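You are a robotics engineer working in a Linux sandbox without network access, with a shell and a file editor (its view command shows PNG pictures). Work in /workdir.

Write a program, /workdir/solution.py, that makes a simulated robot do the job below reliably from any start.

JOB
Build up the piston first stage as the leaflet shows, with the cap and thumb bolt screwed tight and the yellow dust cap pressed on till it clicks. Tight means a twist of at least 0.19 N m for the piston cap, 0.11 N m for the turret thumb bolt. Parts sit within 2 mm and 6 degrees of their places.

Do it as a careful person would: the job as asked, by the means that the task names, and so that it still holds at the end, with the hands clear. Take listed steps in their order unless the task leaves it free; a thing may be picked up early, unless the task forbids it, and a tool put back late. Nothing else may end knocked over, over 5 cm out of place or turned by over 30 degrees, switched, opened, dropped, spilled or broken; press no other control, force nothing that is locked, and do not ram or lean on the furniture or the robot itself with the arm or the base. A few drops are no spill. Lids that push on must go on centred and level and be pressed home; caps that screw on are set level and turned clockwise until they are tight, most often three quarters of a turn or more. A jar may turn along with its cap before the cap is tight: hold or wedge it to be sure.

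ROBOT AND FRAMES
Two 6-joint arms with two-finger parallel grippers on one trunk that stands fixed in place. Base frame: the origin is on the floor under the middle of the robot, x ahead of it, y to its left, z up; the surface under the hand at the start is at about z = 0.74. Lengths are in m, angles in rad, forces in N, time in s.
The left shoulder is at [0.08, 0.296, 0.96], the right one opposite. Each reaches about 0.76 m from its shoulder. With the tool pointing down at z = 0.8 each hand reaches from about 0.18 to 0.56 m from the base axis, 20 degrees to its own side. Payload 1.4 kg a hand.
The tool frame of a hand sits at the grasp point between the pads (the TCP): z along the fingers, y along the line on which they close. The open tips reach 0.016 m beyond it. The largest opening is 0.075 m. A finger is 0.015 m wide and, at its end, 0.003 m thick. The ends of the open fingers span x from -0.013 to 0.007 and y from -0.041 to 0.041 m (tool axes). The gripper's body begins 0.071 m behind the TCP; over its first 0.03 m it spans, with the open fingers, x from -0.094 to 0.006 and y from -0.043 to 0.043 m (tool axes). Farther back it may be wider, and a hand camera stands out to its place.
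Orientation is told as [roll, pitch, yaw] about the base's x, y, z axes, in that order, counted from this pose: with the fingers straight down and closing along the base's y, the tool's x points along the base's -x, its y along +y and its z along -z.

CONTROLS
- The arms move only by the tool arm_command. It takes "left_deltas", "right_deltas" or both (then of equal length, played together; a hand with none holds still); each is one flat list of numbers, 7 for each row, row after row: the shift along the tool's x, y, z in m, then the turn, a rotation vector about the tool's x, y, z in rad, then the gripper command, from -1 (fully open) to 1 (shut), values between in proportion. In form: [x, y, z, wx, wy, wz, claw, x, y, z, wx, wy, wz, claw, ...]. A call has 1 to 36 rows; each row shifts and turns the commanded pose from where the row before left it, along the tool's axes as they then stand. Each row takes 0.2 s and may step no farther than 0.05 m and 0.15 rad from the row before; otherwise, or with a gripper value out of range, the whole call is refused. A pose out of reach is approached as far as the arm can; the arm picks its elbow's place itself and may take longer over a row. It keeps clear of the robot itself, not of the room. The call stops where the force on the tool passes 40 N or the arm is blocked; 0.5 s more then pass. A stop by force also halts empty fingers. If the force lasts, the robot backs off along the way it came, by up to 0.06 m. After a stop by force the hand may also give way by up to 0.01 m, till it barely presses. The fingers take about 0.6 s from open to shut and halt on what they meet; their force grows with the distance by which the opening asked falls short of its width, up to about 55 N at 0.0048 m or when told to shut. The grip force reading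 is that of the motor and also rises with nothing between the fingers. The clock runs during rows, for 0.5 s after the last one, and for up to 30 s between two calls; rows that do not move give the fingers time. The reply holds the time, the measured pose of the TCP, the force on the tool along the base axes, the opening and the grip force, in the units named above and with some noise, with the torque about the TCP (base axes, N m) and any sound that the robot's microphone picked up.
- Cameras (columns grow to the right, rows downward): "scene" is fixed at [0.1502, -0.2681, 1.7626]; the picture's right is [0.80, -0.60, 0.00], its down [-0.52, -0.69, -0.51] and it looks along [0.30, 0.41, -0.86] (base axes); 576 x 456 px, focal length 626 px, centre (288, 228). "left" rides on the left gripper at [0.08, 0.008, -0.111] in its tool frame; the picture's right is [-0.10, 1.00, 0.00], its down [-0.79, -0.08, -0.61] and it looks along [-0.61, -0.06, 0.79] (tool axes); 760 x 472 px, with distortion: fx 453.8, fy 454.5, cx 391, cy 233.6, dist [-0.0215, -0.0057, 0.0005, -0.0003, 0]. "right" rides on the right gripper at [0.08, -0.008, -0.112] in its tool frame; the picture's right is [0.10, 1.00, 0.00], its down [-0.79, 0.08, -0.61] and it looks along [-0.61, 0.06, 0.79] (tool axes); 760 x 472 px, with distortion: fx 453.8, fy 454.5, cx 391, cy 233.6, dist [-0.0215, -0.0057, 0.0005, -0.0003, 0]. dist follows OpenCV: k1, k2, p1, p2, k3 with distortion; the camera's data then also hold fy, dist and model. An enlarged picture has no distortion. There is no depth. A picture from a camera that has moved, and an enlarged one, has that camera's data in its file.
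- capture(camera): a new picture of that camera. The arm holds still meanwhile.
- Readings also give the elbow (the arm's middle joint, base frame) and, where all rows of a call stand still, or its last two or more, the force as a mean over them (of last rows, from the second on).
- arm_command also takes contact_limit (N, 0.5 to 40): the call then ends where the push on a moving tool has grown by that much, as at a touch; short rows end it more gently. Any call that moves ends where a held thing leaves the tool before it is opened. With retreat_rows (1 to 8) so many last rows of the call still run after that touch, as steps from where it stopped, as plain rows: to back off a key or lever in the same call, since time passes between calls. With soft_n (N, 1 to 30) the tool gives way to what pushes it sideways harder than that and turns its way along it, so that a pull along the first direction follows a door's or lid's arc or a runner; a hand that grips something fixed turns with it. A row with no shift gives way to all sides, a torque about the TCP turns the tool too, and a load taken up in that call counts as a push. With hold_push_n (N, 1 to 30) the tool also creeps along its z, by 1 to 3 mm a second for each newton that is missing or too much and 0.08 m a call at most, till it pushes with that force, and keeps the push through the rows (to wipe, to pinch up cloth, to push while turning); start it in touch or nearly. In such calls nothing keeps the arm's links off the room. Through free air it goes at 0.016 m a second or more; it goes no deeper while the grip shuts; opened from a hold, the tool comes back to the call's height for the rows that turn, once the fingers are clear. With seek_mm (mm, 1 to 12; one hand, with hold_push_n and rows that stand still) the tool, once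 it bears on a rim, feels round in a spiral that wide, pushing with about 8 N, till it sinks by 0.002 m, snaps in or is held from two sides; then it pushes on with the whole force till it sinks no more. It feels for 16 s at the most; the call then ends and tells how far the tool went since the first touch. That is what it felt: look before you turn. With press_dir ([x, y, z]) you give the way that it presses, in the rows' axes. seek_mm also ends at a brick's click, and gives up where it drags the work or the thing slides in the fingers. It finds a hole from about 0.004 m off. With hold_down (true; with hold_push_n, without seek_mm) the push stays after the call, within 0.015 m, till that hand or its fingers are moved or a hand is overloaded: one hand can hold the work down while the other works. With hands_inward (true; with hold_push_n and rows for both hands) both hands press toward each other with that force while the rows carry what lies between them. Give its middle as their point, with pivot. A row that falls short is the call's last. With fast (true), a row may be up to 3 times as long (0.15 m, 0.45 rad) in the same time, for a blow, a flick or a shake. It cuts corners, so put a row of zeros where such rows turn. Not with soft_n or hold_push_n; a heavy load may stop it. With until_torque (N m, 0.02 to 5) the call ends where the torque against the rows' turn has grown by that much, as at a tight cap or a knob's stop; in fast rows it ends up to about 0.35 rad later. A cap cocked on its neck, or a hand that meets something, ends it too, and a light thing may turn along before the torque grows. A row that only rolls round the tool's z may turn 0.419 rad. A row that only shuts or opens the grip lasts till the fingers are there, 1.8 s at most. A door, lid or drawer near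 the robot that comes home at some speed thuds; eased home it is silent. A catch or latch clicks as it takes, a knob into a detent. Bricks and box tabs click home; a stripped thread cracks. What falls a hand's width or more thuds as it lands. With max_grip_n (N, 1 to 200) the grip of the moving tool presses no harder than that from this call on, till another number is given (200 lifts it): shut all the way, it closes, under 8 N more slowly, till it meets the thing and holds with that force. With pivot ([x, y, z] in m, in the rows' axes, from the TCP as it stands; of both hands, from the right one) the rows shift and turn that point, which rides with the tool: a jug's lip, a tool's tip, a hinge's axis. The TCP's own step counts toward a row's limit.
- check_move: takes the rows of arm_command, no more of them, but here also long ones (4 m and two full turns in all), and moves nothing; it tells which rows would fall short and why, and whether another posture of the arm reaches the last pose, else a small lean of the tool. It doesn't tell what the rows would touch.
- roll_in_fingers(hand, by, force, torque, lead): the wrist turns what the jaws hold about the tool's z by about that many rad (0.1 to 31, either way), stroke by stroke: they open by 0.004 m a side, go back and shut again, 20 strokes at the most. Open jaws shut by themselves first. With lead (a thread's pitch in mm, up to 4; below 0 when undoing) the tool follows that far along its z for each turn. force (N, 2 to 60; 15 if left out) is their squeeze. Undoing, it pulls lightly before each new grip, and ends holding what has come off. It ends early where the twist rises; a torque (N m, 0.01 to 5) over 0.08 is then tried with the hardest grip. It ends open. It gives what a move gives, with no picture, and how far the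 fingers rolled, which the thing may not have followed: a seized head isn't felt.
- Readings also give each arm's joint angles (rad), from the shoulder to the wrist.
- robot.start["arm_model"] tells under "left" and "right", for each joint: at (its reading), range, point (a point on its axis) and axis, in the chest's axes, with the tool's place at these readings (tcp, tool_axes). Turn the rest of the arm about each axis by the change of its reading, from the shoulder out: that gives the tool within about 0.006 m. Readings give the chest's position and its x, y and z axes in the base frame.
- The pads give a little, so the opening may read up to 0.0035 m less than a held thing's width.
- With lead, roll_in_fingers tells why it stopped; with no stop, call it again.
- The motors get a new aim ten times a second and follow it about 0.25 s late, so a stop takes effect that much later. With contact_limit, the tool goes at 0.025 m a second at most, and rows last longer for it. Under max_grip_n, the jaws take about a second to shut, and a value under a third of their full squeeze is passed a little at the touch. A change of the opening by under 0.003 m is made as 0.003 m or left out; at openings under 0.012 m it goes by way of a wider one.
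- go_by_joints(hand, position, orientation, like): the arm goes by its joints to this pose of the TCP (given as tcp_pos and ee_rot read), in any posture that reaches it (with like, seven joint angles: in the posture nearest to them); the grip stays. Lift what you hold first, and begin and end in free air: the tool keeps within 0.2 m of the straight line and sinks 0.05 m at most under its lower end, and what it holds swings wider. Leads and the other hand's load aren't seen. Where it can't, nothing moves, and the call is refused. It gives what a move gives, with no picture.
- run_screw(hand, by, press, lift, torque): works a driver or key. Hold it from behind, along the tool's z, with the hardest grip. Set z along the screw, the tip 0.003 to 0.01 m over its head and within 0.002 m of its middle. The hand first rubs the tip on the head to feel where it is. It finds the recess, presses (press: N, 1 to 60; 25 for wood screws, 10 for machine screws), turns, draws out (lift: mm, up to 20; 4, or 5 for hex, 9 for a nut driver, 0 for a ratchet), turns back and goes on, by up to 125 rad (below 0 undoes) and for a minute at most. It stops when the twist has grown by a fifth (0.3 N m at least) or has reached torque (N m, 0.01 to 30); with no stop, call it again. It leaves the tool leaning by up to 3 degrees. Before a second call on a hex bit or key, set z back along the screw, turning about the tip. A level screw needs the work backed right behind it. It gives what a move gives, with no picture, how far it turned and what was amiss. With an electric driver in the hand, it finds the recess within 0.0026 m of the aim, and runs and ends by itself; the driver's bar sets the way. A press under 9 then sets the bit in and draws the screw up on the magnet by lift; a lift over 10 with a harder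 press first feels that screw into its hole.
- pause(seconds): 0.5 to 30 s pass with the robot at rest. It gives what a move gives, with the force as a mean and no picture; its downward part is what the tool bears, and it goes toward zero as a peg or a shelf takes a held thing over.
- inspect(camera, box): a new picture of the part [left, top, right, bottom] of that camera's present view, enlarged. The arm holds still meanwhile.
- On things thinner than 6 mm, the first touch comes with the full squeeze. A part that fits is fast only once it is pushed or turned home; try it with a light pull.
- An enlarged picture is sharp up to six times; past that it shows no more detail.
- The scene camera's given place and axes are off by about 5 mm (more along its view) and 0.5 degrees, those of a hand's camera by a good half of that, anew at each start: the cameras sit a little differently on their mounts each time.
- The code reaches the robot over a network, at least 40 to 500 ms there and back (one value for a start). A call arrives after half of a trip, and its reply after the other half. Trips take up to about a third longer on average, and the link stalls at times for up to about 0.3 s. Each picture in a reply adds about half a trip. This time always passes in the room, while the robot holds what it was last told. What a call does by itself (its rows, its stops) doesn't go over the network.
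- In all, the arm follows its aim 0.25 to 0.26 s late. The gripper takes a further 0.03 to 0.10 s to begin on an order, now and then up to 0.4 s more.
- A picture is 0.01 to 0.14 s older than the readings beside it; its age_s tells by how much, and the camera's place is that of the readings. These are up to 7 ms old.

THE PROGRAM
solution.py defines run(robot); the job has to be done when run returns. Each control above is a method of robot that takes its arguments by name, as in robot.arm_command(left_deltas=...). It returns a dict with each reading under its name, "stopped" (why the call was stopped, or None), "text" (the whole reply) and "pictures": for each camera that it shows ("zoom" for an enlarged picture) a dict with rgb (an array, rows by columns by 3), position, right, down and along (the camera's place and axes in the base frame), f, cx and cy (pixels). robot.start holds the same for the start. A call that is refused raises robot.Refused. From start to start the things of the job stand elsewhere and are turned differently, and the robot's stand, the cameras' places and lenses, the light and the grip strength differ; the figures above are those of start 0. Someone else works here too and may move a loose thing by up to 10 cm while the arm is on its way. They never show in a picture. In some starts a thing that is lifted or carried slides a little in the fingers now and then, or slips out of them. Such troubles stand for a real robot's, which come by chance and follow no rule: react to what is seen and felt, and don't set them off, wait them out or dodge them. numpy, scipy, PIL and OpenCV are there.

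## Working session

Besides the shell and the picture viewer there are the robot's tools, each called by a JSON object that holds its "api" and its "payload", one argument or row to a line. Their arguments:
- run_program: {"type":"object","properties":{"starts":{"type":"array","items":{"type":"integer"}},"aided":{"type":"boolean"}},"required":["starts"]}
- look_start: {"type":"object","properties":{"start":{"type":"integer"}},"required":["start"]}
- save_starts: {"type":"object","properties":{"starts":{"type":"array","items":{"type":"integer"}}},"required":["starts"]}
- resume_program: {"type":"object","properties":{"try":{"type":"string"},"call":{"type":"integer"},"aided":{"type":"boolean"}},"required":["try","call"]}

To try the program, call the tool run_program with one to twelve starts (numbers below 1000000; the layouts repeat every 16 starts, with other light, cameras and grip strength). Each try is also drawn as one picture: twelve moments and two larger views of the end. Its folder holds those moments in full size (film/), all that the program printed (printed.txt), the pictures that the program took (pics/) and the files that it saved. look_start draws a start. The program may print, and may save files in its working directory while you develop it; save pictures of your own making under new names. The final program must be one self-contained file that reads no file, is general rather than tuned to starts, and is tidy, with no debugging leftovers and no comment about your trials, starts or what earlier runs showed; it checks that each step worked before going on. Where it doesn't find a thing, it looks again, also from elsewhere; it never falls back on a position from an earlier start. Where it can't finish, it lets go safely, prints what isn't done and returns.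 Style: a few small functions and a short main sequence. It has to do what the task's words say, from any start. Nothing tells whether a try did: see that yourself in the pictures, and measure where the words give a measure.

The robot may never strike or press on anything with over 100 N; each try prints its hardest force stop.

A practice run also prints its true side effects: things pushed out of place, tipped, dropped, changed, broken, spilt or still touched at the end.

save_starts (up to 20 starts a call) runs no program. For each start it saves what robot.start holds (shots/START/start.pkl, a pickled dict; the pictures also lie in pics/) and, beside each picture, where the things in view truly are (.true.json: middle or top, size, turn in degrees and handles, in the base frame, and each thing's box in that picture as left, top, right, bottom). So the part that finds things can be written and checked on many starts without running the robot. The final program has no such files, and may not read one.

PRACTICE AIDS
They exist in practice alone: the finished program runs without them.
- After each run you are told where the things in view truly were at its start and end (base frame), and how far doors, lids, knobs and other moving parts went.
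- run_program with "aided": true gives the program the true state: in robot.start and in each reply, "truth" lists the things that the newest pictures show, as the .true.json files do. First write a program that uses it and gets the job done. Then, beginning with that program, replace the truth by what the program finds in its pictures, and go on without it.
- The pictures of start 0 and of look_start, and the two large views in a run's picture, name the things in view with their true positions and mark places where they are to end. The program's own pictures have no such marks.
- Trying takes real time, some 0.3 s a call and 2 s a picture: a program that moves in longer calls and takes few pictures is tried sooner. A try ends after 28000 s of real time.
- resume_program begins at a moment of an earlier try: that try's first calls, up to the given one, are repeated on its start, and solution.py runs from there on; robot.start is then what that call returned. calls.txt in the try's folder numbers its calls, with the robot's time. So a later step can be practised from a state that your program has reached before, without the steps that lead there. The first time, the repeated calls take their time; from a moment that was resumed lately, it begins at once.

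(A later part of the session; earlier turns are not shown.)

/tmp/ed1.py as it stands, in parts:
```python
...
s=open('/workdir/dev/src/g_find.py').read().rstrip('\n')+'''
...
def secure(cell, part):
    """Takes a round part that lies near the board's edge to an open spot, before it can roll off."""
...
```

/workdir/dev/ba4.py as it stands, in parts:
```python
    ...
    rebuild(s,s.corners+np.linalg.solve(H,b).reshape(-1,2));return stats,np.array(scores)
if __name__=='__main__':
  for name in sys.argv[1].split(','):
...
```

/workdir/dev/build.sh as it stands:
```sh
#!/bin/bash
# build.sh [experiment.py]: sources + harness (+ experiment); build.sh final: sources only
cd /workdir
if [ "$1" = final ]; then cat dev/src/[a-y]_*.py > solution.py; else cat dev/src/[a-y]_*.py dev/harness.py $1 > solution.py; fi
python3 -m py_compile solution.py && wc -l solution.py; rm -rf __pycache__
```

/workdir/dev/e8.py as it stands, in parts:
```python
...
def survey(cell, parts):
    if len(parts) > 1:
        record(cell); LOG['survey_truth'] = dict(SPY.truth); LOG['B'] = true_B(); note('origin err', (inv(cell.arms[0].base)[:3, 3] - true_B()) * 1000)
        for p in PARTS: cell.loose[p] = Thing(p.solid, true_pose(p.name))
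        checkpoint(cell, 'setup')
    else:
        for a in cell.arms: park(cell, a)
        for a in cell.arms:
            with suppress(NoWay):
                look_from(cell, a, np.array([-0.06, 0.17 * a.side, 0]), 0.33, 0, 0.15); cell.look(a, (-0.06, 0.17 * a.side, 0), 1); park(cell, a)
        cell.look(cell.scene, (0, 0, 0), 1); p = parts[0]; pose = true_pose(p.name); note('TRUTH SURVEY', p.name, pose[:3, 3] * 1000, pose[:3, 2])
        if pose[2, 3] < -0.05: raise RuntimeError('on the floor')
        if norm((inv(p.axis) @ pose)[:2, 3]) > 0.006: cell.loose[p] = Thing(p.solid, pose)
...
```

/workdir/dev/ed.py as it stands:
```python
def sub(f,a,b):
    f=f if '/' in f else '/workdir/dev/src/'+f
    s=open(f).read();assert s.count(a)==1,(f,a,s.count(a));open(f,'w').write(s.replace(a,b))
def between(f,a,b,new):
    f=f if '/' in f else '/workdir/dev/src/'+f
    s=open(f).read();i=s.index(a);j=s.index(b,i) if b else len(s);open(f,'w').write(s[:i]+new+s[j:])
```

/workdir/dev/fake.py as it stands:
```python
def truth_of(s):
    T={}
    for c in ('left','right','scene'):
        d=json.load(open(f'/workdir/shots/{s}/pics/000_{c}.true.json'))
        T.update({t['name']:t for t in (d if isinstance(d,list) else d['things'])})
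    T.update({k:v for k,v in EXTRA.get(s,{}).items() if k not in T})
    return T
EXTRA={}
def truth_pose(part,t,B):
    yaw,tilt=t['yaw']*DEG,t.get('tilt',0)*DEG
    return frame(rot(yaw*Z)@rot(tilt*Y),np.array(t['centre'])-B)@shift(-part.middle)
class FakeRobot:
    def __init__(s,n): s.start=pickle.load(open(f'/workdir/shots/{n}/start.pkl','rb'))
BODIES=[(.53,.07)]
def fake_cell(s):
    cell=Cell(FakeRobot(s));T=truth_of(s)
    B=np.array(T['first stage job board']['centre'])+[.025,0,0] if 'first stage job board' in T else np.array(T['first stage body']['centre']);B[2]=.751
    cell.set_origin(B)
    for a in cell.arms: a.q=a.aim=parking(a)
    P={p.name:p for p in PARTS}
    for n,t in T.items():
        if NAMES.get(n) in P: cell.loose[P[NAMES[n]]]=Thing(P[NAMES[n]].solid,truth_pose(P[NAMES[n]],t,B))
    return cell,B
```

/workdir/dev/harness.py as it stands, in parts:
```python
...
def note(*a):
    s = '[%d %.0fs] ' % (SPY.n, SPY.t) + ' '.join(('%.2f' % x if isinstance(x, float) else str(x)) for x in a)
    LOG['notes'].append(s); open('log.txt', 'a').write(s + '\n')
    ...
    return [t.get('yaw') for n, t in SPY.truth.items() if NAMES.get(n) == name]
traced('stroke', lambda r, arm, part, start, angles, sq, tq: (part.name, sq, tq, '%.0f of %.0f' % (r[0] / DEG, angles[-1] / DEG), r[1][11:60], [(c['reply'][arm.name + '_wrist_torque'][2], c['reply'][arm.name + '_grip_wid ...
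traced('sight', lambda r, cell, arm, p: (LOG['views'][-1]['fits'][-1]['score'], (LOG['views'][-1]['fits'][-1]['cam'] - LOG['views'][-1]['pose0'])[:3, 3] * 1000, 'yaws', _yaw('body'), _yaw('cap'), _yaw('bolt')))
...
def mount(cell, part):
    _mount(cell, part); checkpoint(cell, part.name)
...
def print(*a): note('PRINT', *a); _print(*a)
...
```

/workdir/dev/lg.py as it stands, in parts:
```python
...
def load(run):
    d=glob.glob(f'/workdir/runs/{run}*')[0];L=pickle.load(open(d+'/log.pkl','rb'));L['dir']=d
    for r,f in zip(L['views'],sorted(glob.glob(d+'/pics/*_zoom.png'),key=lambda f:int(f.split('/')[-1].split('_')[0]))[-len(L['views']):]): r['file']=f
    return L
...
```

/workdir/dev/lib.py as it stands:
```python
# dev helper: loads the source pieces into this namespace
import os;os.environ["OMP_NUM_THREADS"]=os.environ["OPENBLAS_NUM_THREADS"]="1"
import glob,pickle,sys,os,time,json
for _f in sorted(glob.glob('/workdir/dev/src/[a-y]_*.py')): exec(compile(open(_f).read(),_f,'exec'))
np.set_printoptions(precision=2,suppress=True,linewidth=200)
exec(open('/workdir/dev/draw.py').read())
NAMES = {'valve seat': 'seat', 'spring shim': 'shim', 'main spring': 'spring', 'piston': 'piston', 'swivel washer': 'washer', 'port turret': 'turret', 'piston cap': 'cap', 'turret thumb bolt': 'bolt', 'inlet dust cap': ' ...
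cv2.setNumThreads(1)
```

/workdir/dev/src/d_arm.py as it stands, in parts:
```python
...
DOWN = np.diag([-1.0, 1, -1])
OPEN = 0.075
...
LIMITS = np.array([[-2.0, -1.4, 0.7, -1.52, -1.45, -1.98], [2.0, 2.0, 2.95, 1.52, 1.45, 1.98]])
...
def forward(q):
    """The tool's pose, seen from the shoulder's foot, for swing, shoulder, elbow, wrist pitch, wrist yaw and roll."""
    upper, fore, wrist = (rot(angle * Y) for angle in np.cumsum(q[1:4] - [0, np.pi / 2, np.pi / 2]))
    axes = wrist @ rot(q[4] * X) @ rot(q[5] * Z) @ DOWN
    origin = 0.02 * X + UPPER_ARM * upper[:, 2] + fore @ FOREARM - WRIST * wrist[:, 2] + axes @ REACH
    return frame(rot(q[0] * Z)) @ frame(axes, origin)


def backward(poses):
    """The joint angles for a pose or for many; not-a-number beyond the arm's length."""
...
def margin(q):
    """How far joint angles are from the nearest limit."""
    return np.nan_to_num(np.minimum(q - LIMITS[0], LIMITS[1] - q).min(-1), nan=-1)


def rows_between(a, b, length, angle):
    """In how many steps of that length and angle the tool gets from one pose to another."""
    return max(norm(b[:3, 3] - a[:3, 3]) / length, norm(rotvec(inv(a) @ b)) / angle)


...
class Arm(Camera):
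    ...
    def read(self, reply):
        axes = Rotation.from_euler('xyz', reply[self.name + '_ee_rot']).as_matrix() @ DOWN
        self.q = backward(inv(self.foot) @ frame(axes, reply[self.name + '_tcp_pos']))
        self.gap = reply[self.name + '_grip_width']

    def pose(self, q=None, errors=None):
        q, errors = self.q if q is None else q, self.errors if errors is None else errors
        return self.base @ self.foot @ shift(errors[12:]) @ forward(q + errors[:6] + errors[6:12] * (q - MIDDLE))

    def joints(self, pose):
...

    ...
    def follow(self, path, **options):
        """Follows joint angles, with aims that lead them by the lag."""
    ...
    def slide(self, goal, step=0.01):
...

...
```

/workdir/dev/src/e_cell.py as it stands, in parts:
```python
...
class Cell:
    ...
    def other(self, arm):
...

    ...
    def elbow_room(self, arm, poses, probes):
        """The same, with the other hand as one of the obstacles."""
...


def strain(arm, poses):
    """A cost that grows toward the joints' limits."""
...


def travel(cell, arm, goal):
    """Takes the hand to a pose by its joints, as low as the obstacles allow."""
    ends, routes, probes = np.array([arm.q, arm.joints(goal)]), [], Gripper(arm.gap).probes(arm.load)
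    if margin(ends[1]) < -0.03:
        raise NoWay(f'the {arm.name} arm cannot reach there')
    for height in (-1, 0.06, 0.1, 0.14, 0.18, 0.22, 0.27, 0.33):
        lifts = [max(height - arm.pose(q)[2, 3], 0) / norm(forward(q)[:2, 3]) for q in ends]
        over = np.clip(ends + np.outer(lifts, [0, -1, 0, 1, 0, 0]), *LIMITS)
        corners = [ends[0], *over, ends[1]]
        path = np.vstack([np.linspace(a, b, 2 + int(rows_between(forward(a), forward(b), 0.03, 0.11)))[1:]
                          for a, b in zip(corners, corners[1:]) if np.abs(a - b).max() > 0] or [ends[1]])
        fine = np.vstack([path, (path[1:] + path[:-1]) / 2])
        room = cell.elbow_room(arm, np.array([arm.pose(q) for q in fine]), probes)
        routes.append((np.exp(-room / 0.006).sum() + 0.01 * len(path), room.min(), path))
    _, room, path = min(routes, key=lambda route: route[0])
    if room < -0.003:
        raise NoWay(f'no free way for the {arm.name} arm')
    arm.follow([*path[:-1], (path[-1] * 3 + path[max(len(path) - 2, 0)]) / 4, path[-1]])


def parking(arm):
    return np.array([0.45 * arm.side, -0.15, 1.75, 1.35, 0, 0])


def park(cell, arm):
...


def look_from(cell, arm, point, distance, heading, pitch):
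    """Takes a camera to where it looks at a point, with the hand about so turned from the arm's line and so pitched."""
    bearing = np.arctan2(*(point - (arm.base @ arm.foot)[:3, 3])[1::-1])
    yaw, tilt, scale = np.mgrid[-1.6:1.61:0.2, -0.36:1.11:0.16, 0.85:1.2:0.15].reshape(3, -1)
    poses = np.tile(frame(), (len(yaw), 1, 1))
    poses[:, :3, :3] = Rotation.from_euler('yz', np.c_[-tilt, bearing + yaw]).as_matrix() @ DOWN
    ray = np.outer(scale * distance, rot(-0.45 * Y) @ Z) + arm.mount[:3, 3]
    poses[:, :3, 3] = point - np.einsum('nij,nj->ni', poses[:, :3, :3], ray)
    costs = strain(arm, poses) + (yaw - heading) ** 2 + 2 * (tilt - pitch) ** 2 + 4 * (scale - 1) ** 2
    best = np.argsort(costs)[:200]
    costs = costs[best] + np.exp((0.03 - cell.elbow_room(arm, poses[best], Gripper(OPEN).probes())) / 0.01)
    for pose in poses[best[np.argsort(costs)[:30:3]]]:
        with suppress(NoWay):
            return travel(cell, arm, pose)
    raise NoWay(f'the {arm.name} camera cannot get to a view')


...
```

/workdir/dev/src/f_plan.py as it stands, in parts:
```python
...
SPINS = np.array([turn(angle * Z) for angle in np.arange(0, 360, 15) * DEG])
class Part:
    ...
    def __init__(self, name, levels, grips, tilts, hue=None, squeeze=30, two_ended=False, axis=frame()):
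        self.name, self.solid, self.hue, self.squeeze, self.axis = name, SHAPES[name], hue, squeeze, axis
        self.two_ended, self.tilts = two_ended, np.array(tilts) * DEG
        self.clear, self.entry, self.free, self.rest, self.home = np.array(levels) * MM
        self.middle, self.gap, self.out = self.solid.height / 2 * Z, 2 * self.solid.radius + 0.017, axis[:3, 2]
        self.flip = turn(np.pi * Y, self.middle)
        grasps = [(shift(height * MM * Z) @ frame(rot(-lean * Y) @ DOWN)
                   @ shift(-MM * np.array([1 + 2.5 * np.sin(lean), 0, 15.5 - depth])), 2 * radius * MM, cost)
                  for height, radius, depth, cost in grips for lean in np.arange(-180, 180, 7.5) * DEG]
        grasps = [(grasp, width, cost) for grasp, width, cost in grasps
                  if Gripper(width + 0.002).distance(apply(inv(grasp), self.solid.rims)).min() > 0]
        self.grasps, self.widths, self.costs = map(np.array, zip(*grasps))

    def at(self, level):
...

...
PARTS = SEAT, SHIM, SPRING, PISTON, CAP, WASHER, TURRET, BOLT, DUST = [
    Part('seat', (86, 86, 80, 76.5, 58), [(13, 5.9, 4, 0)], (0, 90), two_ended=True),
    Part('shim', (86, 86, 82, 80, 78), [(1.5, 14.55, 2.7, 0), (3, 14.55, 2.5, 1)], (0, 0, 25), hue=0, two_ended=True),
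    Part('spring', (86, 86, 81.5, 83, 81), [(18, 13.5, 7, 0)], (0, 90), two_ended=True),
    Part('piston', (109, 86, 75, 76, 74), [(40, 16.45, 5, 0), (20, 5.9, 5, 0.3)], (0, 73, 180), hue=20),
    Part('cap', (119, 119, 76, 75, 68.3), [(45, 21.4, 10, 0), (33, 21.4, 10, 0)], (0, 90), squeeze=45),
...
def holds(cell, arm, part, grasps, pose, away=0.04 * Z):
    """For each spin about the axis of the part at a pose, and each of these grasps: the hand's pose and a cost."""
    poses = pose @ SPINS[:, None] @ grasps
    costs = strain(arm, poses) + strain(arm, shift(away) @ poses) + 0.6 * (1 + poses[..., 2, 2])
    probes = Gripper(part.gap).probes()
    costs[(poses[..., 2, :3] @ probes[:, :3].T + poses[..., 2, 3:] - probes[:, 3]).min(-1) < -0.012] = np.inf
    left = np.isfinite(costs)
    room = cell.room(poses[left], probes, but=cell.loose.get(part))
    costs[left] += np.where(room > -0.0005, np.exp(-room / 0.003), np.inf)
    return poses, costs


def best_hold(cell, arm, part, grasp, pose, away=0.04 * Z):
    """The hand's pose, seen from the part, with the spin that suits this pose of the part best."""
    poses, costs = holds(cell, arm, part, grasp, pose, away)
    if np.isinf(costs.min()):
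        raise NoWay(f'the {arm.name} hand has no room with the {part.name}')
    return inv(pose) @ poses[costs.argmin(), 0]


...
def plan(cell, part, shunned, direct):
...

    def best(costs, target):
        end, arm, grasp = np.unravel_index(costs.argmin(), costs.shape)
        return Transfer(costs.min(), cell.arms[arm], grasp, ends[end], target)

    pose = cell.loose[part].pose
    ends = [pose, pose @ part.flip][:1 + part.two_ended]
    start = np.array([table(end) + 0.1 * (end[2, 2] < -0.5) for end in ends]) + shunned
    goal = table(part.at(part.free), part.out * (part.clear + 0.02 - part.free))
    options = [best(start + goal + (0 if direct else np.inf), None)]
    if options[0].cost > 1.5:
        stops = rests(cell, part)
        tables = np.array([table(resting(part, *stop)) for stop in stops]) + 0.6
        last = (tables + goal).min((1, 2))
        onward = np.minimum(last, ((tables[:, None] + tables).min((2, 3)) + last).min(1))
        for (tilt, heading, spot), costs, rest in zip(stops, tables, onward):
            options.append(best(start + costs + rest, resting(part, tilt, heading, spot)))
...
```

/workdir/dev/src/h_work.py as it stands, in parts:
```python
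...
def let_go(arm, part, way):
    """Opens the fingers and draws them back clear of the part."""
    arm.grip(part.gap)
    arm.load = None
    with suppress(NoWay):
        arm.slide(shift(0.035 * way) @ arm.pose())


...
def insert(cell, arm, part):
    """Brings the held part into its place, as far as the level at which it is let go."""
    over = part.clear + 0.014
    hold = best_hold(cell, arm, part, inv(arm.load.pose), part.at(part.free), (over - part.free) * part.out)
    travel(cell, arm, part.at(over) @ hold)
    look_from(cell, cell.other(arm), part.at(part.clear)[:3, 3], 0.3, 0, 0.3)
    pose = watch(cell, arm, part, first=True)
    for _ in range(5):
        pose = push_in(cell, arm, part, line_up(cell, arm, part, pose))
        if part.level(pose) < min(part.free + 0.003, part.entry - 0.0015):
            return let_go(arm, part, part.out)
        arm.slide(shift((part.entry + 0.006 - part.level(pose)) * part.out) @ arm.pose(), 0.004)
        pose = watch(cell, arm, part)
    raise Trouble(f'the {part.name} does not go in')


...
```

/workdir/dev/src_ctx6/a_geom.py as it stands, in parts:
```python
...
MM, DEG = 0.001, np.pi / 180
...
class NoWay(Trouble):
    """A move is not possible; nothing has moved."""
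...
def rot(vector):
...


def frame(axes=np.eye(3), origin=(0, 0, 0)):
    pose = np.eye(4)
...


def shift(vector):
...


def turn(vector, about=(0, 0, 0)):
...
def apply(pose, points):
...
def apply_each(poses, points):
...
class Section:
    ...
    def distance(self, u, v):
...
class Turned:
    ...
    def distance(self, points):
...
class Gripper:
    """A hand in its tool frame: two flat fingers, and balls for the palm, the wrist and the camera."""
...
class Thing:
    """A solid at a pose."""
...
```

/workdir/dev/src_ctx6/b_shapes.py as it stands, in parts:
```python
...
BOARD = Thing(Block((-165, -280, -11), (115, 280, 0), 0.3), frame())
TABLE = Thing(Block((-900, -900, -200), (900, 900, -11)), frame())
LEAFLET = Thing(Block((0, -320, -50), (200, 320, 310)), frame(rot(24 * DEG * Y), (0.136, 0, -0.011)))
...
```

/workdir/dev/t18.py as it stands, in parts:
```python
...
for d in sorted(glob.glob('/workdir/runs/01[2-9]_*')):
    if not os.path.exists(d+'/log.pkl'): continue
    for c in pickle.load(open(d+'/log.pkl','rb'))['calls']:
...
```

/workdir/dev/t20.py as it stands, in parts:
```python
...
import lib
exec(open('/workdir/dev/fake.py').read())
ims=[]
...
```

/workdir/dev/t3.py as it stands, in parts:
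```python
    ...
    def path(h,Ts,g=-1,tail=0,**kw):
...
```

```bash
cd /workdir; cat > dev/mock.py <<'E'
# kinematic mock: checks code paths and plans for all layouts, without pictures
import sys;sys.path.insert(0,'/workdir/dev')
from lib import *
import lib
exec(open('/workdir/dev/fake.py').read())
def truths(s):
    T=truth_of(s)
    for d in sorted(glob.glob('/workdir/runs/0[12]*_start*')):
        if int(d.split('start')[-1])%16==s and os.path.exists(d+'/log.pkl'):
            L=pickle.load(open(d+'/log.pkl','rb'))
            for k,v in {**L.get('survey_truth',{}),**L.get('truth0',{})}.items(): T.setdefault(k,v)
            for c in L['calls'][:40]:
                for v in c['reply'].get('truth',[]) or []: T.setdefault(v['name'],v)
    return T
class Mock:
    class Refused(Exception): pass
    def __init__(s,cell): s.cell=cell;s.t=0;s.cmd={a.name:a.foot@forward(a.q) for a in cell.arms};s.gap={a.name:OPEN for a in cell.arms};s.width=0;s.turned=0
    def reply(s,stopped=None):
        r=dict(stopped=stopped,text='snap')
        for a in s.cell.arms:
            p=a.foot@forward(backward(inv(a.foot)@s.cmd[a.name]));r[a.name+'_tcp_pos']=p[:3,3];r[a.name+'_ee_rot']=Rotation.from_matrix(p[:3,:3]@DOWN).as_euler('xyz');r[a.name+'_grip_width']=s.gap[a.name]
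        return r
    def arm_command(s,until_torque=None,max_grip_n=None,**k):
        (n,d),=k.items();n=n[:-7];d=np.reshape(d,(-1,7));s.t+=.2*len(d)+.8
        assert norm(d[:,:3],axis=1).max()<=.05 and norm(d[:,3:6],axis=1).max()<=.15
        for r in d: s.cmd[n]=s.cmd[n]@frame(rot(r[3:6]),r[:3])
        g=(1-d[-1,6])/2*OPEN;s.gap[n]=g if g>0 else s.width
        if until_torque: s.turned+=norm(d[:,3:6],axis=1).sum()
        return s.reply('torque' if until_torque and s.turned>30 else None)
    def go_by_joints(s,hand,position,orientation):
        s.cmd[hand]=frame(Rotation.from_euler('xyz',orientation).as_matrix()@DOWN,position);return s.reply()
lib.FRICTION*=0
lib.recheck=lambda *a:None;lib.sight=lambda *a:None
lib.watch=lambda cell,arm,part,first=False:arm.pose()@arm.load.pose
lib.seen_at_place=lambda cell,arm,part:((part.home if cell.arms[0].robot.turned>30 or part not in (CAP,BOLT) else part.rest-.003),.9)
def nosurvey(cell,parts): raise RuntimeError('survey '+parts[0].name)
lib.survey=nosurvey
_plan=lib.plan
def plan2(cell,part,*a):
    tr=_plan(cell,part,*a);R=cell.arms[0].robot;R.width=part.widths[tr.grasp];R.turned=0;g=part.grasps[tr.grasp]
    OUT.append('%s:%s%.0f/%.1f%s'%(part.name[:3],tr.arm.name[0],np.arctan2(-g[0,2],-g[2,2])/DEG,tr.cost,'' if tr.target is None else '>'));return tr
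lib.plan=plan2;lib.print=lambda *a:OUT.append(str(a))
def go(s):
    global OUT;OUT=[];EXTRA[s]={};EXTRA[s]=truths(s)
    cell,B=fake_cell(s);R=Mock(cell)
    for a in cell.arms: a.robot=R
    try:
        lib.secure(cell,CAP)
        for p in PARTS:
            try: lib.mount(cell,p)
            except RuntimeError as e: OUT.append(str(e));cell.stack.append(Thing(p.solid,p.at(p.home)))
        for a in cell.arms: park(cell,a)
    except Exception as e:
        import traceback;OUT.append(traceback.format_exc()[-400:])
    return '%d %.0fs '%(s,R.t)+' '.join(OUT)
if __name__=='__main__':
    from multiprocessing import Pool
    for l in Pool(2).imap(go,[int(a) for a in sys.argv[1:]] or range(16)): print(l)
E
cd dev; time python3 mock.py
```

```text
0 721s cap:l-90/1.7> sea:r-45/0.9 shi:l-23/0.4 spr:l-30/0.3 pis:l-30/0.2 cap:l-52/0.5 was:l-30/0.5 tur:l-30/0.4 bol:l-38/0.4 dus:r-52/1.9
1 753s cap:l105/1.8> sea:r-15/0.3 shi:r-7/0.3 spr:r-0/0.1 pis:r7/0.1 cap:r45/0.4 was:r-0/0.3 tur:r-7/0.2 bol:r-15/0.1 dus:l-52/2.6> dus:l82/0.5
2 953s sea:l-23/0.4 shi:l-15/0.4 spr:r-15/0.1 pis:l128/3.5> pis:l-68/0.5 cap:l-75/0.5 was:r-15/0.3 tur:r-15/0.3 bol:r-15/0.2 dus:r30/0.5 ('trying again: no free way for the right arm',) dus:l23/0.7 ('trying again: no free way for the left arm',) dus:l30/0.7 ('trying again: no free way for the left arm',) dus:r30/0.8 ('trying again: no free way for the right arm',) dus:r30/0.9 ('trying again: no free way for the right arm',) dus:l23/1.1 ('trying again: no free way for the left arm',) dus:l30/1.1 ('trying again: no free way for the left arm',) dus:r30/1.2 ('trying again: no free way for the right arm',) dus:r30/1.3 ('trying again: no free way for the right arm',) dus:l23/1.5 ('trying again: no free way for the left arm',) dus:l30/1.5 ('trying again: no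 free way for the left arm',) dus:r30/1.6 ('trying again: no free way for the right arm',)      ~~~~~~~~~^^^^^^^^
  File "/workdir/dev/src/j_main.py", line 45, in mount
    persist(lambda: carry(cell, part, shunned), 12, f'put the {part.name} in its place')
    ~~~~~~~^^^^^^^^^^^^^^^^^^^^^^^^^^^^^^^^^^^^^^^^^^^^^^^^^^^^^^^^^^^^^^^^^^^^^^^^^^^^^
  File "/workdir/dev/src/j_main.py", line 30, in persist
    raise Trouble(f'could not {aim}')
lib.Trouble: could not put the dust in its place

3 729s cap:l52/2.3> sea:l-38/0.6 shi:l-30/0.5 spr:l-75/1.1 pis:l-38/0.3 cap:l-38/0.3 was:l-38/0.6 tur:r-38/0.5 bol:l-38/0.4 dus:r30/0.5
4 854s cap:l90/1.7> sea:l-23/0.4 shi:l-15/0.4 spr:r-23/0.2 pis:l-23/0.1 cap:l-52/0.4 was:r-15/0.3 tur:l-30/0.3 bol:l-30/0.3 dus:r38/0.5 ('trying again: no free way for the right arm',) dus:r23/0.6 ('trying again: no free way for the right arm',) dus:r38/0.7 ('trying again: no free way for the right arm',) dus:r23/0.8 ('trying again: no free way for the right arm',) dus:r38/0.9 ('trying again: no free way for the right arm',) dus:r23/1.0 ('trying again: no free way for the right arm',) dus:r38/1.1 ('trying again: no free way for the right arm',) dus:r23/1.2 ('trying again: no free way for the right arm',) dus:r38/1.3 ('trying again: no free way for the right arm',) dus:r23/1.4 ('trying again: no free way for the right arm',) dus:r38/1.5 ('trying again: no free way for the right arm',) dus:r23/1.6 ('trying again: no free way for the right arm',)      ~~~~~~~~~^^^^^^^^
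  File "/workdir/dev/src/j_main.py", line 45, in mount
    persist(lambda: carry(cell, part, shunned), 12, f'put the {part.name} in its place')
    ~~~~~~~^^^^^^^^^^^^^^^^^^^^^^^^^^^^^^^^^^^^^^^^^^^^^^^^^^^^^^^^^^^^^^^^^^^^^^^^^^^^^
  File "/workdir/dev/src/j_main.py", line 30, in persist
    raise Trouble(f'could not {aim}')
lib.Trouble: could not put the dust in its place

5 939s cap:l90/1.7> sea:l-0/0.2 shi:l-0/0.2 spr:l-7/0.1 pis:l-15/0.1 cap:l-52/0.4 was:l-15/0.3 tur:l-15/0.3 bol:l-30/0.3 dus:r30/0.5 ('trying again: no free way for the right arm',) dus:r38/0.7 ('trying again: no free way for the right arm',) dus:l30/0.8 ('trying again: no free way for the left arm',) dus:l30/0.7 ('trying again: no free way for the left arm',) dus:r23/0.9 ('trying again: no free way for the right arm',) dus:r38/0.9 ('trying again: no free way for the right arm',) dus:r23/1.1 ('trying again: no free way for the right arm',) dus:r38/1.1 ('trying again: no free way for the right arm',) dus:l30/1.2 ('trying again: no free way for the left arm',) dus:l30/1.1 ('trying again: no free way for the left arm',) dus:r23/1.3 ('trying again: no free way for the right arm',) dus:r38/1.3 ('trying again: no free way for the right arm',)      ~~~~~~~~~^^^^^^^^
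  File "/workdir/dev/src/j_main.py", line 45, in mount
    persist(lambda: carry(cell, part, shunned), 12, f'put the {part.name} in its place')
    ~~~~~~~^^^^^^^^^^^^^^^^^^^^^^^^^^^^^^^^^^^^^^^^^^^^^^^^^^^^^^^^^^^^^^^^^^^^^^^^^^^^^
  File "/workdir/dev/src/j_main.py", line 30, in persist
    raise Trouble(f'could not {aim}')
lib.Trouble: could not put the dust in its place

6 728s cap:l-112/1.9> sea:l-38/0.5 shi:l-30/0.5 spr:l-68/0.8 pis:l-30/0.2 cap:r52/0.5 was:r-23/0.4 tur:r-30/0.4 bol:r-30/0.3 dus:r38/0.5
7 949s sea:l-30/0.4 shi:r7/0.3 spr:l-30/0.2 pis:l-30/0.2 cap:l-68/0.5 was:r-15/0.3 tur:r-15/0.2 bol:r-15/0.1 dus:r23/1.9 ('trying again: no free way for the right arm',) dus:l23/0.7 ('trying again: no free way for the left arm',) dus:l30/0.7 ('trying again: no free way for the left arm',) dus:r30/0.7 ('trying again: no free way for the right arm',) dus:r30/0.9 ('trying again: no free way for the right arm',) dus:l23/1.1 ('trying again: no free way for the left arm',) dus:l30/1.1 ('trying again: no free way for the left arm',) dus:r30/1.1 ('trying again: no free way for the right arm',) dus:r30/1.3 ('trying again: no free way for the right arm',) dus:l23/1.5 ('trying again: no free way for the left arm',) dus:l30/1.5 ('trying again: no free way for the left arm',) dus:r30/1.5 ('trying again: no free way for the right arm',)      ~~~~~~~~~^^^^^^^^
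  File "/workdir/dev/src/j_main.py", line 45, in mount
    persist(lambda: carry(cell, part, shunned), 12, f'put the {part.name} in its place')
    ~~~~~~~^^^^^^^^^^^^^^^^^^^^^^^^^^^^^^^^^^^^^^^^^^^^^^^^^^^^^^^^^^^^^^^^^^^^^^^^^^^^^
  File "/workdir/dev/src/j_main.py", line 30, in persist
    raise Trouble(f'could not {aim}')
lib.Trouble: could not put the dust in its place

8 974s cap:l90/1.7> sea:r-23/0.4 shi:r7/0.3 spr:l-30/0.2 pis:l-30/0.2 cap:r45/0.4 was:r-15/0.3 tur:r-15/0.2 bol:r-15/0.2 dus:r30/0.5 ('trying again: no free way for the right arm',) dus:l23/0.7 ('trying again: no free way for the left arm',) dus:l30/0.7 ('trying again: no free way for the left arm',) dus:r30/0.7 ('trying again: no free way for the right arm',) dus:r30/0.9 ('trying again: no free way for the right arm',) dus:l23/1.1 ('trying again: no free way for the left arm',) dus:l30/1.1 ('trying again: no free way for the left arm',) dus:r30/1.1 ('trying again: no free way for the right arm',) dus:r30/1.3 ('trying again: no free way for the right arm',) dus:l23/1.5 ('trying again: no free way for the left arm',) dus:l30/1.5 ('trying again: no free way for the left arm',) dus:r30/1.5 ('trying again: no free way for the right arm',)      ~~~~~~~~~^^^^^^^^
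  File "/workdir/dev/src/j_main.py", line 45, in mount
    persist(lambda: carry(cell, part, shunned), 12, f'put the {part.name} in its place')
    ~~~~~~~^^^^^^^^^^^^^^^^^^^^^^^^^^^^^^^^^^^^^^^^^^^^^^^^^^^^^^^^^^^^^^^^^^^^^^^^^^^^^
  File "/workdir/dev/src/j_main.py", line 30, in persist
    raise Trouble(f'could not {aim}')
lib.Trouble: could not put the dust in its place

9 735s sea:l-23/0.4 shi:l-23/0.4 spr:l-23/0.2 pis:l-30/0.2 cap:l60/0.6 ('trying again: the right camera cannot get to a view',) cap:r-60/0.5 was:l-30/0.5 tur:r-45/0.6 bol:l-38/0.4 dus:r-52/1.9
10 716s cap:l-90/1.7> ('trying again: no way to take hold of the seat',) survey seat shi:r-0/0.2 spr:r-0/0.1 pis:r-7/0.1 cap:r45/0.4 was:r-0/0.3 tur:r7/0.2 bol:r-15/0.1 dus:r-52/2.4> dus:r82/0.6
11 712s cap:l90/1.7> sea:l-38/0.5 shi:l-38/0.6 spr:l-38/0.3 pis:l-38/0.3 cap:l-52/0.4 was:r-30/0.5 tur:r-38/0.5 bol:r-38/0.4 dus:r38/0.5
12 716s sea:r-0/0.2 shi:r-0/0.2 spr:r-0/0.1 pis:l-23/0.1 cap:l-82/0.6 was:r-0/0.3 tur:r-15/0.4 bol:r-15/0.1 dus:l-52/2.5> dus:l82/0.5
13 721s cap:l-90/1.7> sea:l-15/0.3 shi:l-0/0.3 spr:l-15/0.1 pis:l-15/0.1 cap:l-52/0.4 was:l-15/0.3 tur:r30/0.3 bol:l-23/0.2 dus:r38/0.5 ('trying again: no free way for the right arm',) dus:r23/0.6 ('trying again: no free way for the right arm',) ('trying again: no free way for the right arm',) ('trying again: no free way for the right arm',) ry: lib.mount(cell,p)
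         ~~~~~~~~~^^^^^^^^
  File "/workdir/dev/src/j_main.py", line 51, in mount
    persist(lambda: press(cell, part) or True, 3, 'press the dust cap home')
    ~~~~~~~^^^^^^^^^^^^^^^^^^^^^^^^^^^^^^^^^^^^^^^^^^^^^^^^^^^^^^^^^^^^^^^^^
  File "/workdir/dev/src/j_main.py", line 30, in persist
    raise Trouble(f'could not {aim}')
lib.Trouble: could not press the dust cap home

14 734s sea:r-0/0.2 shi:r-0/0.2 spr:r-0/0.1 pis:r-7/0.1 cap:r60/0.5 was:r-0/0.3 tur:r-7/0.2 bol:l-30/0.3 dus:r-0/4.6> dus:r-52/2.4> dus:r82/0.6
15 699s sea:r-23/0.4 shi:l-30/0.5 spr:r-23/0.2 pis:l-30/0.2 cap:l52/0.6 was:r-23/0.4 tur:r-23/0.4 bol:r-30/0.3 dus:r38/0.5
real	1m32.611s
user	2m58.537s
sys	0m0.306s
```

```bash
cd /workdir; cat > /tmp/ed4.py <<'E'
exec(open('/workdir/dev/ed.py').read())
between('e_cell.py','def travel(cell','def parking(','''def raised(arm, q, height):
    """Joint angles with the hand at that height at least: straight above if it gets there, else by the shoulder."""
    lift = max(height - arm.pose(q)[2, 3], 0)
    above = arm.joints(shift(lift * Z) @ arm.pose(q))
    return above if margin(above) > 0 else np.clip(q + lift / norm(forward(q)[:2, 3]) * np.array([0, -1, 0, 1, 0, 0]), *LIMITS)


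def travel(cell, arm, goal):
    """Takes the hand to a pose by its joints, as low as the obstacles allow."""
    start, end, routes, probes = arm.q, arm.joints(goal), [], Gripper(arm.gap).probes(arm.load)
    if margin(end) < -0.03:
        raise NoWay(f'the {arm.name} arm cannot reach there')
    for height in (-1, 0.06, 0.1, 0.14, 0.18, 0.22, 0.27, 0.33):
        corners = [start, raised(arm, start, height), raised(arm, end, height), end]
        path = np.vstack([np.linspace(a, b, 2 + int(rows_between(forward(a), forward(b), 0.03, 0.11)))[1:]
                          for a, b in zip(corners, corners[1:]) if np.abs(a - b).max() > 0.001] or [end])
        fine = np.vstack([path, (path[1:] + path[:-1]) / 2])
        room = cell.elbow_room(arm, np.array([arm.pose(q) for q in fine]), probes)
        routes.append((np.exp(-room / 0.006).sum() + 0.01 * len(path), room.min(), path))
    _, room, path = min(routes, key=lambda route: route[0])
    if room < -0.003:
        raise NoWay(f'no free way for the {arm.name} arm')
    arm.follow([*path[:-1], (path[-1] * 3 + path[max(len(path) - 2, 0)]) / 4, path[-1]])


''')
sub('e_cell.py',"    best = np.argsort(costs)[:200]\n","    best = np.flatnonzero(np.isfinite(costs))\n")
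E
python3 /tmp/ed4.py; cd dev; sed -i "s/OUT.append(str(a))/OUT.append(str(a)[16:46])/; s/traceback.format_exc()\[-400:\]/traceback.format_exc()[-70:]/" mock.py; python3 mock.py 2 4 5 7 8 9 13 0 | cut -c1-420; cat > t21.py <<'E'
from mock import *
EXTRA[10]={};EXTRA[10]=truths(10);cell,B=fake_cell(10);th=cell.loose[SEAT];print(th.pose[:3,3]*1000,B,{p.name:np.round(t.pose[:2,3]*1000) for p,t in cell.loose.items()})
for arm in cell.arms:
    poses=th.pose@SPINS[:,None]@SEAT.grasps;c=strain(arm,poses)+strain(arm,shift(.04*Z)@poses);ok=np.isfinite(c);pr=Gripper(SEAT.gap).probes()
    room=cell.room(poses[ok],pr,but=th);print(arm.name,ok.sum(),np.sort(room)[-5:]*1000)
    for k in np.argsort(room)[-3:]:
        p=poses[ok][k];pts=apply(p,pr[:,:3]);print(p[:3,2],arm.joints(p),[round(1000*(t.distance(pts)-pr[:,3]).min(),1) for t in (BOARD,TABLE,*cell.trunk)])
E
python3 t21.py
```

```text
2 738s sea:l-23/0.4 shi:l-15/0.4 spr:r-15/0.1 pis:l128/3.5> pis:l-68/0.5 cap:l-75/0.5 was:r-15/0.3 tur:r-15/0.3 bol:r-15/0.2 dus:r30/0.5 no free way for the right arm' dus:l23/0.7 no free way for the left arm', no free way for the left arm', no free way for the left arm', le(f'could not {aim}')
lib.Trouble: could not press the dust cap home

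4 699s cap:l90/1.7> sea:l-23/0.4 shi:l-15/0.4 spr:r-23/0.2 pis:l-23/0.1 cap:l-52/0.4 was:r-15/0.3 tur:l-30/0.3 bol:l-30/0.3 dus:r38/0.5 no free way for the right arm' dus:r23/0.6 no free way for the right arm' no free way for the right arm' no free way for the right arm' le(f'could not {aim}')
lib.Trouble: could not press the dust cap home

5 803s cap:l90/1.7> sea:l-0/0.2 shi:l-0/0.2 spr:l-7/0.1 pis:l-15/0.1 cap:l-52/0.4 was:l-15/0.3 tur:l-15/0.3 bol:l-30/0.3 dus:r30/0.5 no free way for the right arm' dus:r38/0.7 no free way for the right arm' dus:l30/0.8 no free way for the left arm', dus:l30/0.7 no free way for the left arm', dus:r23/0.9 no free way for the right arm' no free way for the right arm' no free way for the right arm' le(f'could not {aim}')
lib.Trouble: could not press the dust cap home

7 668s sea:l-30/0.4 shi:r7/0.3 spr:l-30/0.2 pis:l-30/0.2 cap:l-68/0.5 was:r-15/0.3 tur:r-15/0.2 bol:r-15/0.1 dus:r23/1.9 no free way for the right arm' no free way for the right arm' no free way for the right arm' le(f'could not {aim}')
lib.Trouble: could not press the dust cap home

8 743s cap:l90/1.7> sea:r-23/0.4 shi:r7/0.3 spr:l-30/0.2 pis:l-30/0.2 cap:r45/0.4 was:r-15/0.3 tur:r-15/0.2 bol:r-15/0.2 dus:r30/0.5 no free way for the right arm' dus:l23/0.7 no free way for the left arm', no free way for the left arm', no free way for the left arm', le(f'could not {aim}')
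lib.Trouble: could not press the dust cap home

9 739s sea:l-23/0.4 shi:l-23/0.4 spr:l-23/0.2 pis:l-30/0.2 cap:l60/0.6 the right camera cannot get to cap:r-60/0.5 was:l-30/0.5 tur:r-45/0.6 bol:l-38/0.4 dus:r-52/1.9
13 727s cap:l-90/1.7> sea:l-15/0.3 shi:l-0/0.3 spr:l-15/0.1 pis:l-15/0.1 cap:l-52/0.4 was:l-15/0.3 tur:r30/0.3 bol:l-23/0.2 dus:r38/0.5 no free way for the right arm' dus:r23/0.6 no free way for the right arm' no free way for the right arm' no free way for the right arm' le(f'could not {aim}')
lib.Trouble: could not press the dust cap home

0 725s cap:l-90/1.7> sea:r-45/0.9 shi:l-23/0.4 spr:l-30/0.3 pis:l-30/0.2 cap:l-52/0.5 was:l-30/0.5 tur:l-30/0.4 bol:l-38/0.4 dus:r-52/1.9
[-173.   29.  -11.] [ 0.38 -0.08  0.75] {'seat': array([-173.,   29.]), 'shim': array([-95., 190.]), 'spring': array([-63., 116.]), 'piston': array([-111.,   21.]), 'washer': array([-100., -125.]), 'turret': array([-135., -212.]), 'cap': array([-134.,  302.]), 'bolt': array([  33., -123.]), 'dust': array([  33., -186.])}
left 241 [-3.48 -3.39 -3.19 -3.19 -3.19]
[-0.08  0.1  -0.99] [-1.14  0.94  1.36  0.97 -0.03  0.21] [np.float64(-3.2), np.float64(7.8), np.float64(3.2), np.float64(234.5), np.float64(160.4)]
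[-0.1  -0.08 -0.99] [-1.    0.67  1.89  0.58 -0.13  1.64] [np.float64(-3.2), np.float64(7.8), np.float64(4.1), np.float64(260.4), np.float64(147.5)]
[-0.08 -0.1  -0.99] [-1.01  0.61  1.99  0.5  -0.12  1.92] [np.float64(-3.2), np.float64(7.8), np.float64(3.5), np.float64(240.7), np.float64(141.2)]
right 264 [-3.39 -3.19 -3.19 -3.19 -3.19]
[-0.05 -0.12 -0.99] [ 1.06  0.66  1.9   0.71 -0.01  0.11] [np.float64(-3.2), np.float64(7.8), np.float64(-2.9), np.float64(224.1), np.float64(141.2)]
[-0.1  -0.08 -0.99] [ 0.96  0.65  1.93  0.69  0.04 -0.32] [np.float64(-3.2), np.float64(7.8), np.float64(4.1), np.float64(260.4), np.float64(147.5)]
[-0.08 -0.1  -0.99] [ 1.01  0.66  1.9   0.71  0.01 -0.1 ] [np.float64(-3.2), np.float64(7.8), np.float64(3.5), np.float64(240.7), np.float64(141.2)]
```

```bash
cd /workdir/dev; cat > t21.py <<'E'
from mock import *
import mock
_tr=lib.travel
def tr(cell,arm,goal):
    try: _tr(cell,arm,goal)
    except NoWay:
        start,end=arm.q,arm.joints(goal);pr=Gripper(arm.gap).probes(arm.load);print('FAIL',arm.name,start,end,goal[:3,3]*1000,goal[:3,2],'other',cell.other(arm).q)
        for h in (0.06,.14,.22,.33):
            cs=[start,raised(arm,start,h),raised(arm,end,h),end];out=[]
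            for a,b in zip(cs,cs[1:]):
                ps=np.array([arm.pose(q) for q in np.linspace(a,b,12)]);pts=apply_each(ps,pr[:,:3])
                d=[(t.distance(pts)-pr[:,3]).min() for t in (BOARD,LEAFLET,*cell.trunk,*cell.stack)];out.append((int(np.argmin(d)),round(min(d)*1000),round(cell.elbow_room(arm,ps,pr).min()*1000)))
            print(h,out,arm.pose(cs[2])[:3,3]*1000)
        raise
lib.travel=tr
for s in (2,7): print(go(s)[-50:])
E
python3 t21.py | cut -c1-220 | grep -v "^0.06" | awk '/FAIL/{n++} n==1||n==2||n==5'
```

```text
FAIL right [ 0.06  0.96  1.27  1.04  0.51 -1.32] [ 1.04  0.44  2.39 -0.41 -0.84 -0.7 ] [-88.92  -0.    55.73] [ 0.87 -0.   -0.5 ] other [ 0.45 -0.15  1.75  1.35 -0.    0.  ]
0.14 [(0, 39, 39), (14, -5, -5), (2, -5, -5)] [-88.92   0.   140.  ]
0.22 [(0, 39, 39), (14, 21, 21), (2, -5, -5)] [-88.92   0.   220.  ]
0.33 [(0, 39, 39), (15, 102, 169), (2, -5, -5)] [-88.92   0.   330.  ]
FAIL left [-1.18  0.61  2.21 -0.41  1.03  0.75] [-0.44  0.46  2.14 -0.1  -0.9  -0.82] [-45.5   55.54  84.5 ] [-0.   -0.87 -0.5 ] other [-0.45 -0.15  1.75  1.35  0.    0.  ]
0.14 [(2, -11, -11), (2, -11, -11), (12, 22, 22)] [-45.5   55.54 140.  ]
0.22 [(2, -11, -11), (14, 35, 35), (12, 18, 18)] [-45.5   55.54 220.  ]
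0.33 [(2, -11, -11), (15, 119, 149), (14, 11, 11)] [-45.5   55.54 330.  ]
FAIL right [ 1.02  0.44  2.67 -0.87 -0.91 -0.56] [-0.45 -0.15  1.75  1.35  0.    0.  ] [-163.11 -319.94  278.57] [ 0.17 -0.08 -0.98] other [-0.55  0.38  1.48  1.09 -0.39 -1.09]
0.14 [(2, -11, -11), (2, -11, -11), (4, 60, 60)] [-163.11 -319.94  278.57]
0.22 [(2, -11, -14), (2, 40, -1), (4, 60, 60)] [-163.11 -319.94  278.57]
0.33 [(2, -11, -48), (4, 41, 22), (4, 57, 57)] [-218.67 -293.1   317.23]
```

```bash
cd /workdir; cat > /tmp/ed5.py <<'E'
exec(open('/workdir/dev/ed.py').read())
between('f_plan.py','    left = np.isfinite(costs)\n','def best_hold','''    for offset in (0 * Z, away):
        left = np.isfinite(costs)
        room = cell.room(shift(offset) @ poses[left], probes, but=cell.loose.get(part))
        costs[left] += np.where(room > -0.004, np.exp(-room / 0.003) + 3 * (room < -0.0005), np.inf)
    return poses, costs


''')
sub('f_plan.py',"[(13, 5.9, 4, 0)]","[(13, 5.9, 4, 0), (15, 5.9, 2.7, 0.7)]")
sub('f_plan.py',"part.out * (part.clear + 0.02 - part.free))","part.away)")
sub('f_plan.py',"        self.flip = turn(np.pi * Y, self.middle)\n","        self.flip, self.away = turn(np.pi * Y, self.middle), max(self.clear + 0.016 - self.free, 0.03) * self.out\n")
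sub('h_work.py',"""    over = part.clear + 0.014
    hold = best_hold(cell, arm, part, inv(arm.load.pose), part.at(part.free), (over - part.free) * part.out)
    travel(cell, arm, part.at(over) @ hold)""","""    hold = best_hold(cell, arm, part, inv(arm.load.pose), part.at(part.free), part.away)
    travel(cell, arm, part.at(part.clear + 0.014) @ hold)""")
sub('h_work.py',"arm.slide(shift(0.035 * way) @ arm.pose())","arm.slide(shift(0.03 * way) @ arm.pose())")
sub('e_cell.py',"    if room < -0.003:\n","    if room < min(cell.elbow_room(arm, arm.pose()[None], probes)[0], 0) - 0.003:\n")
E
python3 /tmp/ed5.py; cd dev; time python3 mock.py | cut -c1-420
```

```text
0 726s cap:l-90/1.7> sea:l-38/0.9 shi:l-23/0.4 spr:l-30/0.3 pis:l-30/0.2 cap:l-52/0.5 was:l-30/0.5 tur:l-30/0.4 bol:l-38/0.4 dus:r-52/1.9
1 756s cap:l112/1.9> sea:r-15/0.3 shi:r-7/0.3 spr:r-0/0.1 pis:r7/0.1 cap:r45/0.4 was:r-0/0.2 tur:r-7/0.2 bol:r-15/0.1 dus:l-52/3.3> dus:l90/1.2
2 728s sea:l-23/0.4 shi:l-23/0.4 spr:r-15/0.1 pis:l128/3.5> pis:l-75/0.6 cap:l-75/0.5 was:r-15/0.3 tur:r-15/0.3 bol:r-23/0.2 dus:r-52/2.6> dus:r82/0.5
3 735s cap:l52/2.3> sea:l-38/0.6 shi:l-30/0.5 spr:l-75/1.1 pis:l-30/0.3 cap:l-38/0.3 was:l-38/0.6 tur:r-38/0.5 bol:l-38/0.4 dus:r30/0.5
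4 734s cap:l90/1.7> sea:l-23/0.4 shi:l-23/0.4 spr:r-23/0.2 pis:l-23/0.1 cap:l-52/0.4 was:r-15/0.3 tur:l-23/0.3 bol:l-30/0.3 dus:l-52/2.4> dus:l82/0.5
5 744s cap:l90/1.7> sea:l-0/0.2 shi:l-0/0.2 spr:l-7/0.1 pis:l-15/0.1 cap:l-52/0.4 was:l-15/0.3 tur:l-15/0.2 bol:l-30/0.3 dus:r-52/2.4> dus:r82/0.5
6 729s cap:l-112/1.9> sea:l-38/0.5 shi:l-30/0.5 spr:l-68/0.8 pis:l-30/0.2 cap:r52/0.5 was:r-23/0.4 tur:r-23/0.4 bol:r-30/0.3 dus:r38/0.5
7 708s sea:l-30/0.4 shi:r-15/0.3 spr:l-30/0.2 pis:l-30/0.2 cap:l-68/0.5 was:r-15/0.3 tur:r-15/0.3 bol:r-15/0.1 dus:r-52/2.6> dus:r82/0.6
8 739s cap:l90/1.7> sea:r-23/0.4 shi:r-15/0.3 spr:l-30/0.2 pis:l-30/0.2 cap:r45/0.4 was:r-15/0.3 tur:r-15/0.2 bol:r-15/0.2 dus:r-52/2.4> dus:r82/0.6
9 739s sea:l-23/0.4 shi:l-23/0.4 spr:l-30/0.2 pis:l-30/0.2 cap:l60/0.6 the right camera cannot get to cap:r-60/0.5 was:l-30/0.5 tur:r-45/0.6 bol:l-38/0.4 dus:r-52/1.9
10 744s cap:l-90/1.7> sea:r7/2.6 shi:r-0/0.2 spr:r-0/0.1 pis:r-7/0.1 cap:r45/0.4 was:r-0/0.2 tur:r7/0.2 bol:r-15/0.1 dus:r-52/3.3> dus:r90/1.4
11 715s cap:l90/1.7> sea:l-38/0.5 shi:l-38/0.6 spr:l-38/0.3 pis:l-38/0.3 cap:l-52/0.4 was:r-30/0.5 tur:r-38/0.5 bol:r-38/0.4 dus:r38/0.5
12 726s sea:r-0/0.2 shi:r-0/0.2 spr:r-0/0.1 pis:l-23/0.1 cap:l-82/0.6 was:r-0/0.2 tur:r-7/0.4 bol:r-15/0.1 dus:l-52/3.3> dus:l90/1.2
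13 739s cap:l-90/1.7> sea:l-15/0.3 shi:l-0/0.3 spr:l-15/0.1 pis:l-15/0.1 cap:l-52/0.4 was:l-15/0.3 tur:r30/0.3 bol:l-23/0.2 dus:r-52/2.4> dus:r82/0.5
14 762s sea:r-0/0.2 shi:r-0/0.2 spr:r-0/0.1 pis:r-7/0.1 cap:r60/0.5 was:r-0/0.2 tur:r-7/0.2 bol:l-30/0.3 dus:r-0/5.5> dus:l-52/3.3> dus:l90/1.2
15 700s sea:r-23/0.4 shi:l-30/0.5 spr:r-23/0.2 pis:l-30/0.2 cap:l52/0.6 was:r-23/0.4 tur:r-23/0.4 bol:r-30/0.3 dus:r38/0.5
real	1m32.321s
user	2m57.422s
sys	0m0.259s
```

```bash
cd /workdir; dev/build.sh dev/e8.py
```

```text
1586 solution.py
```

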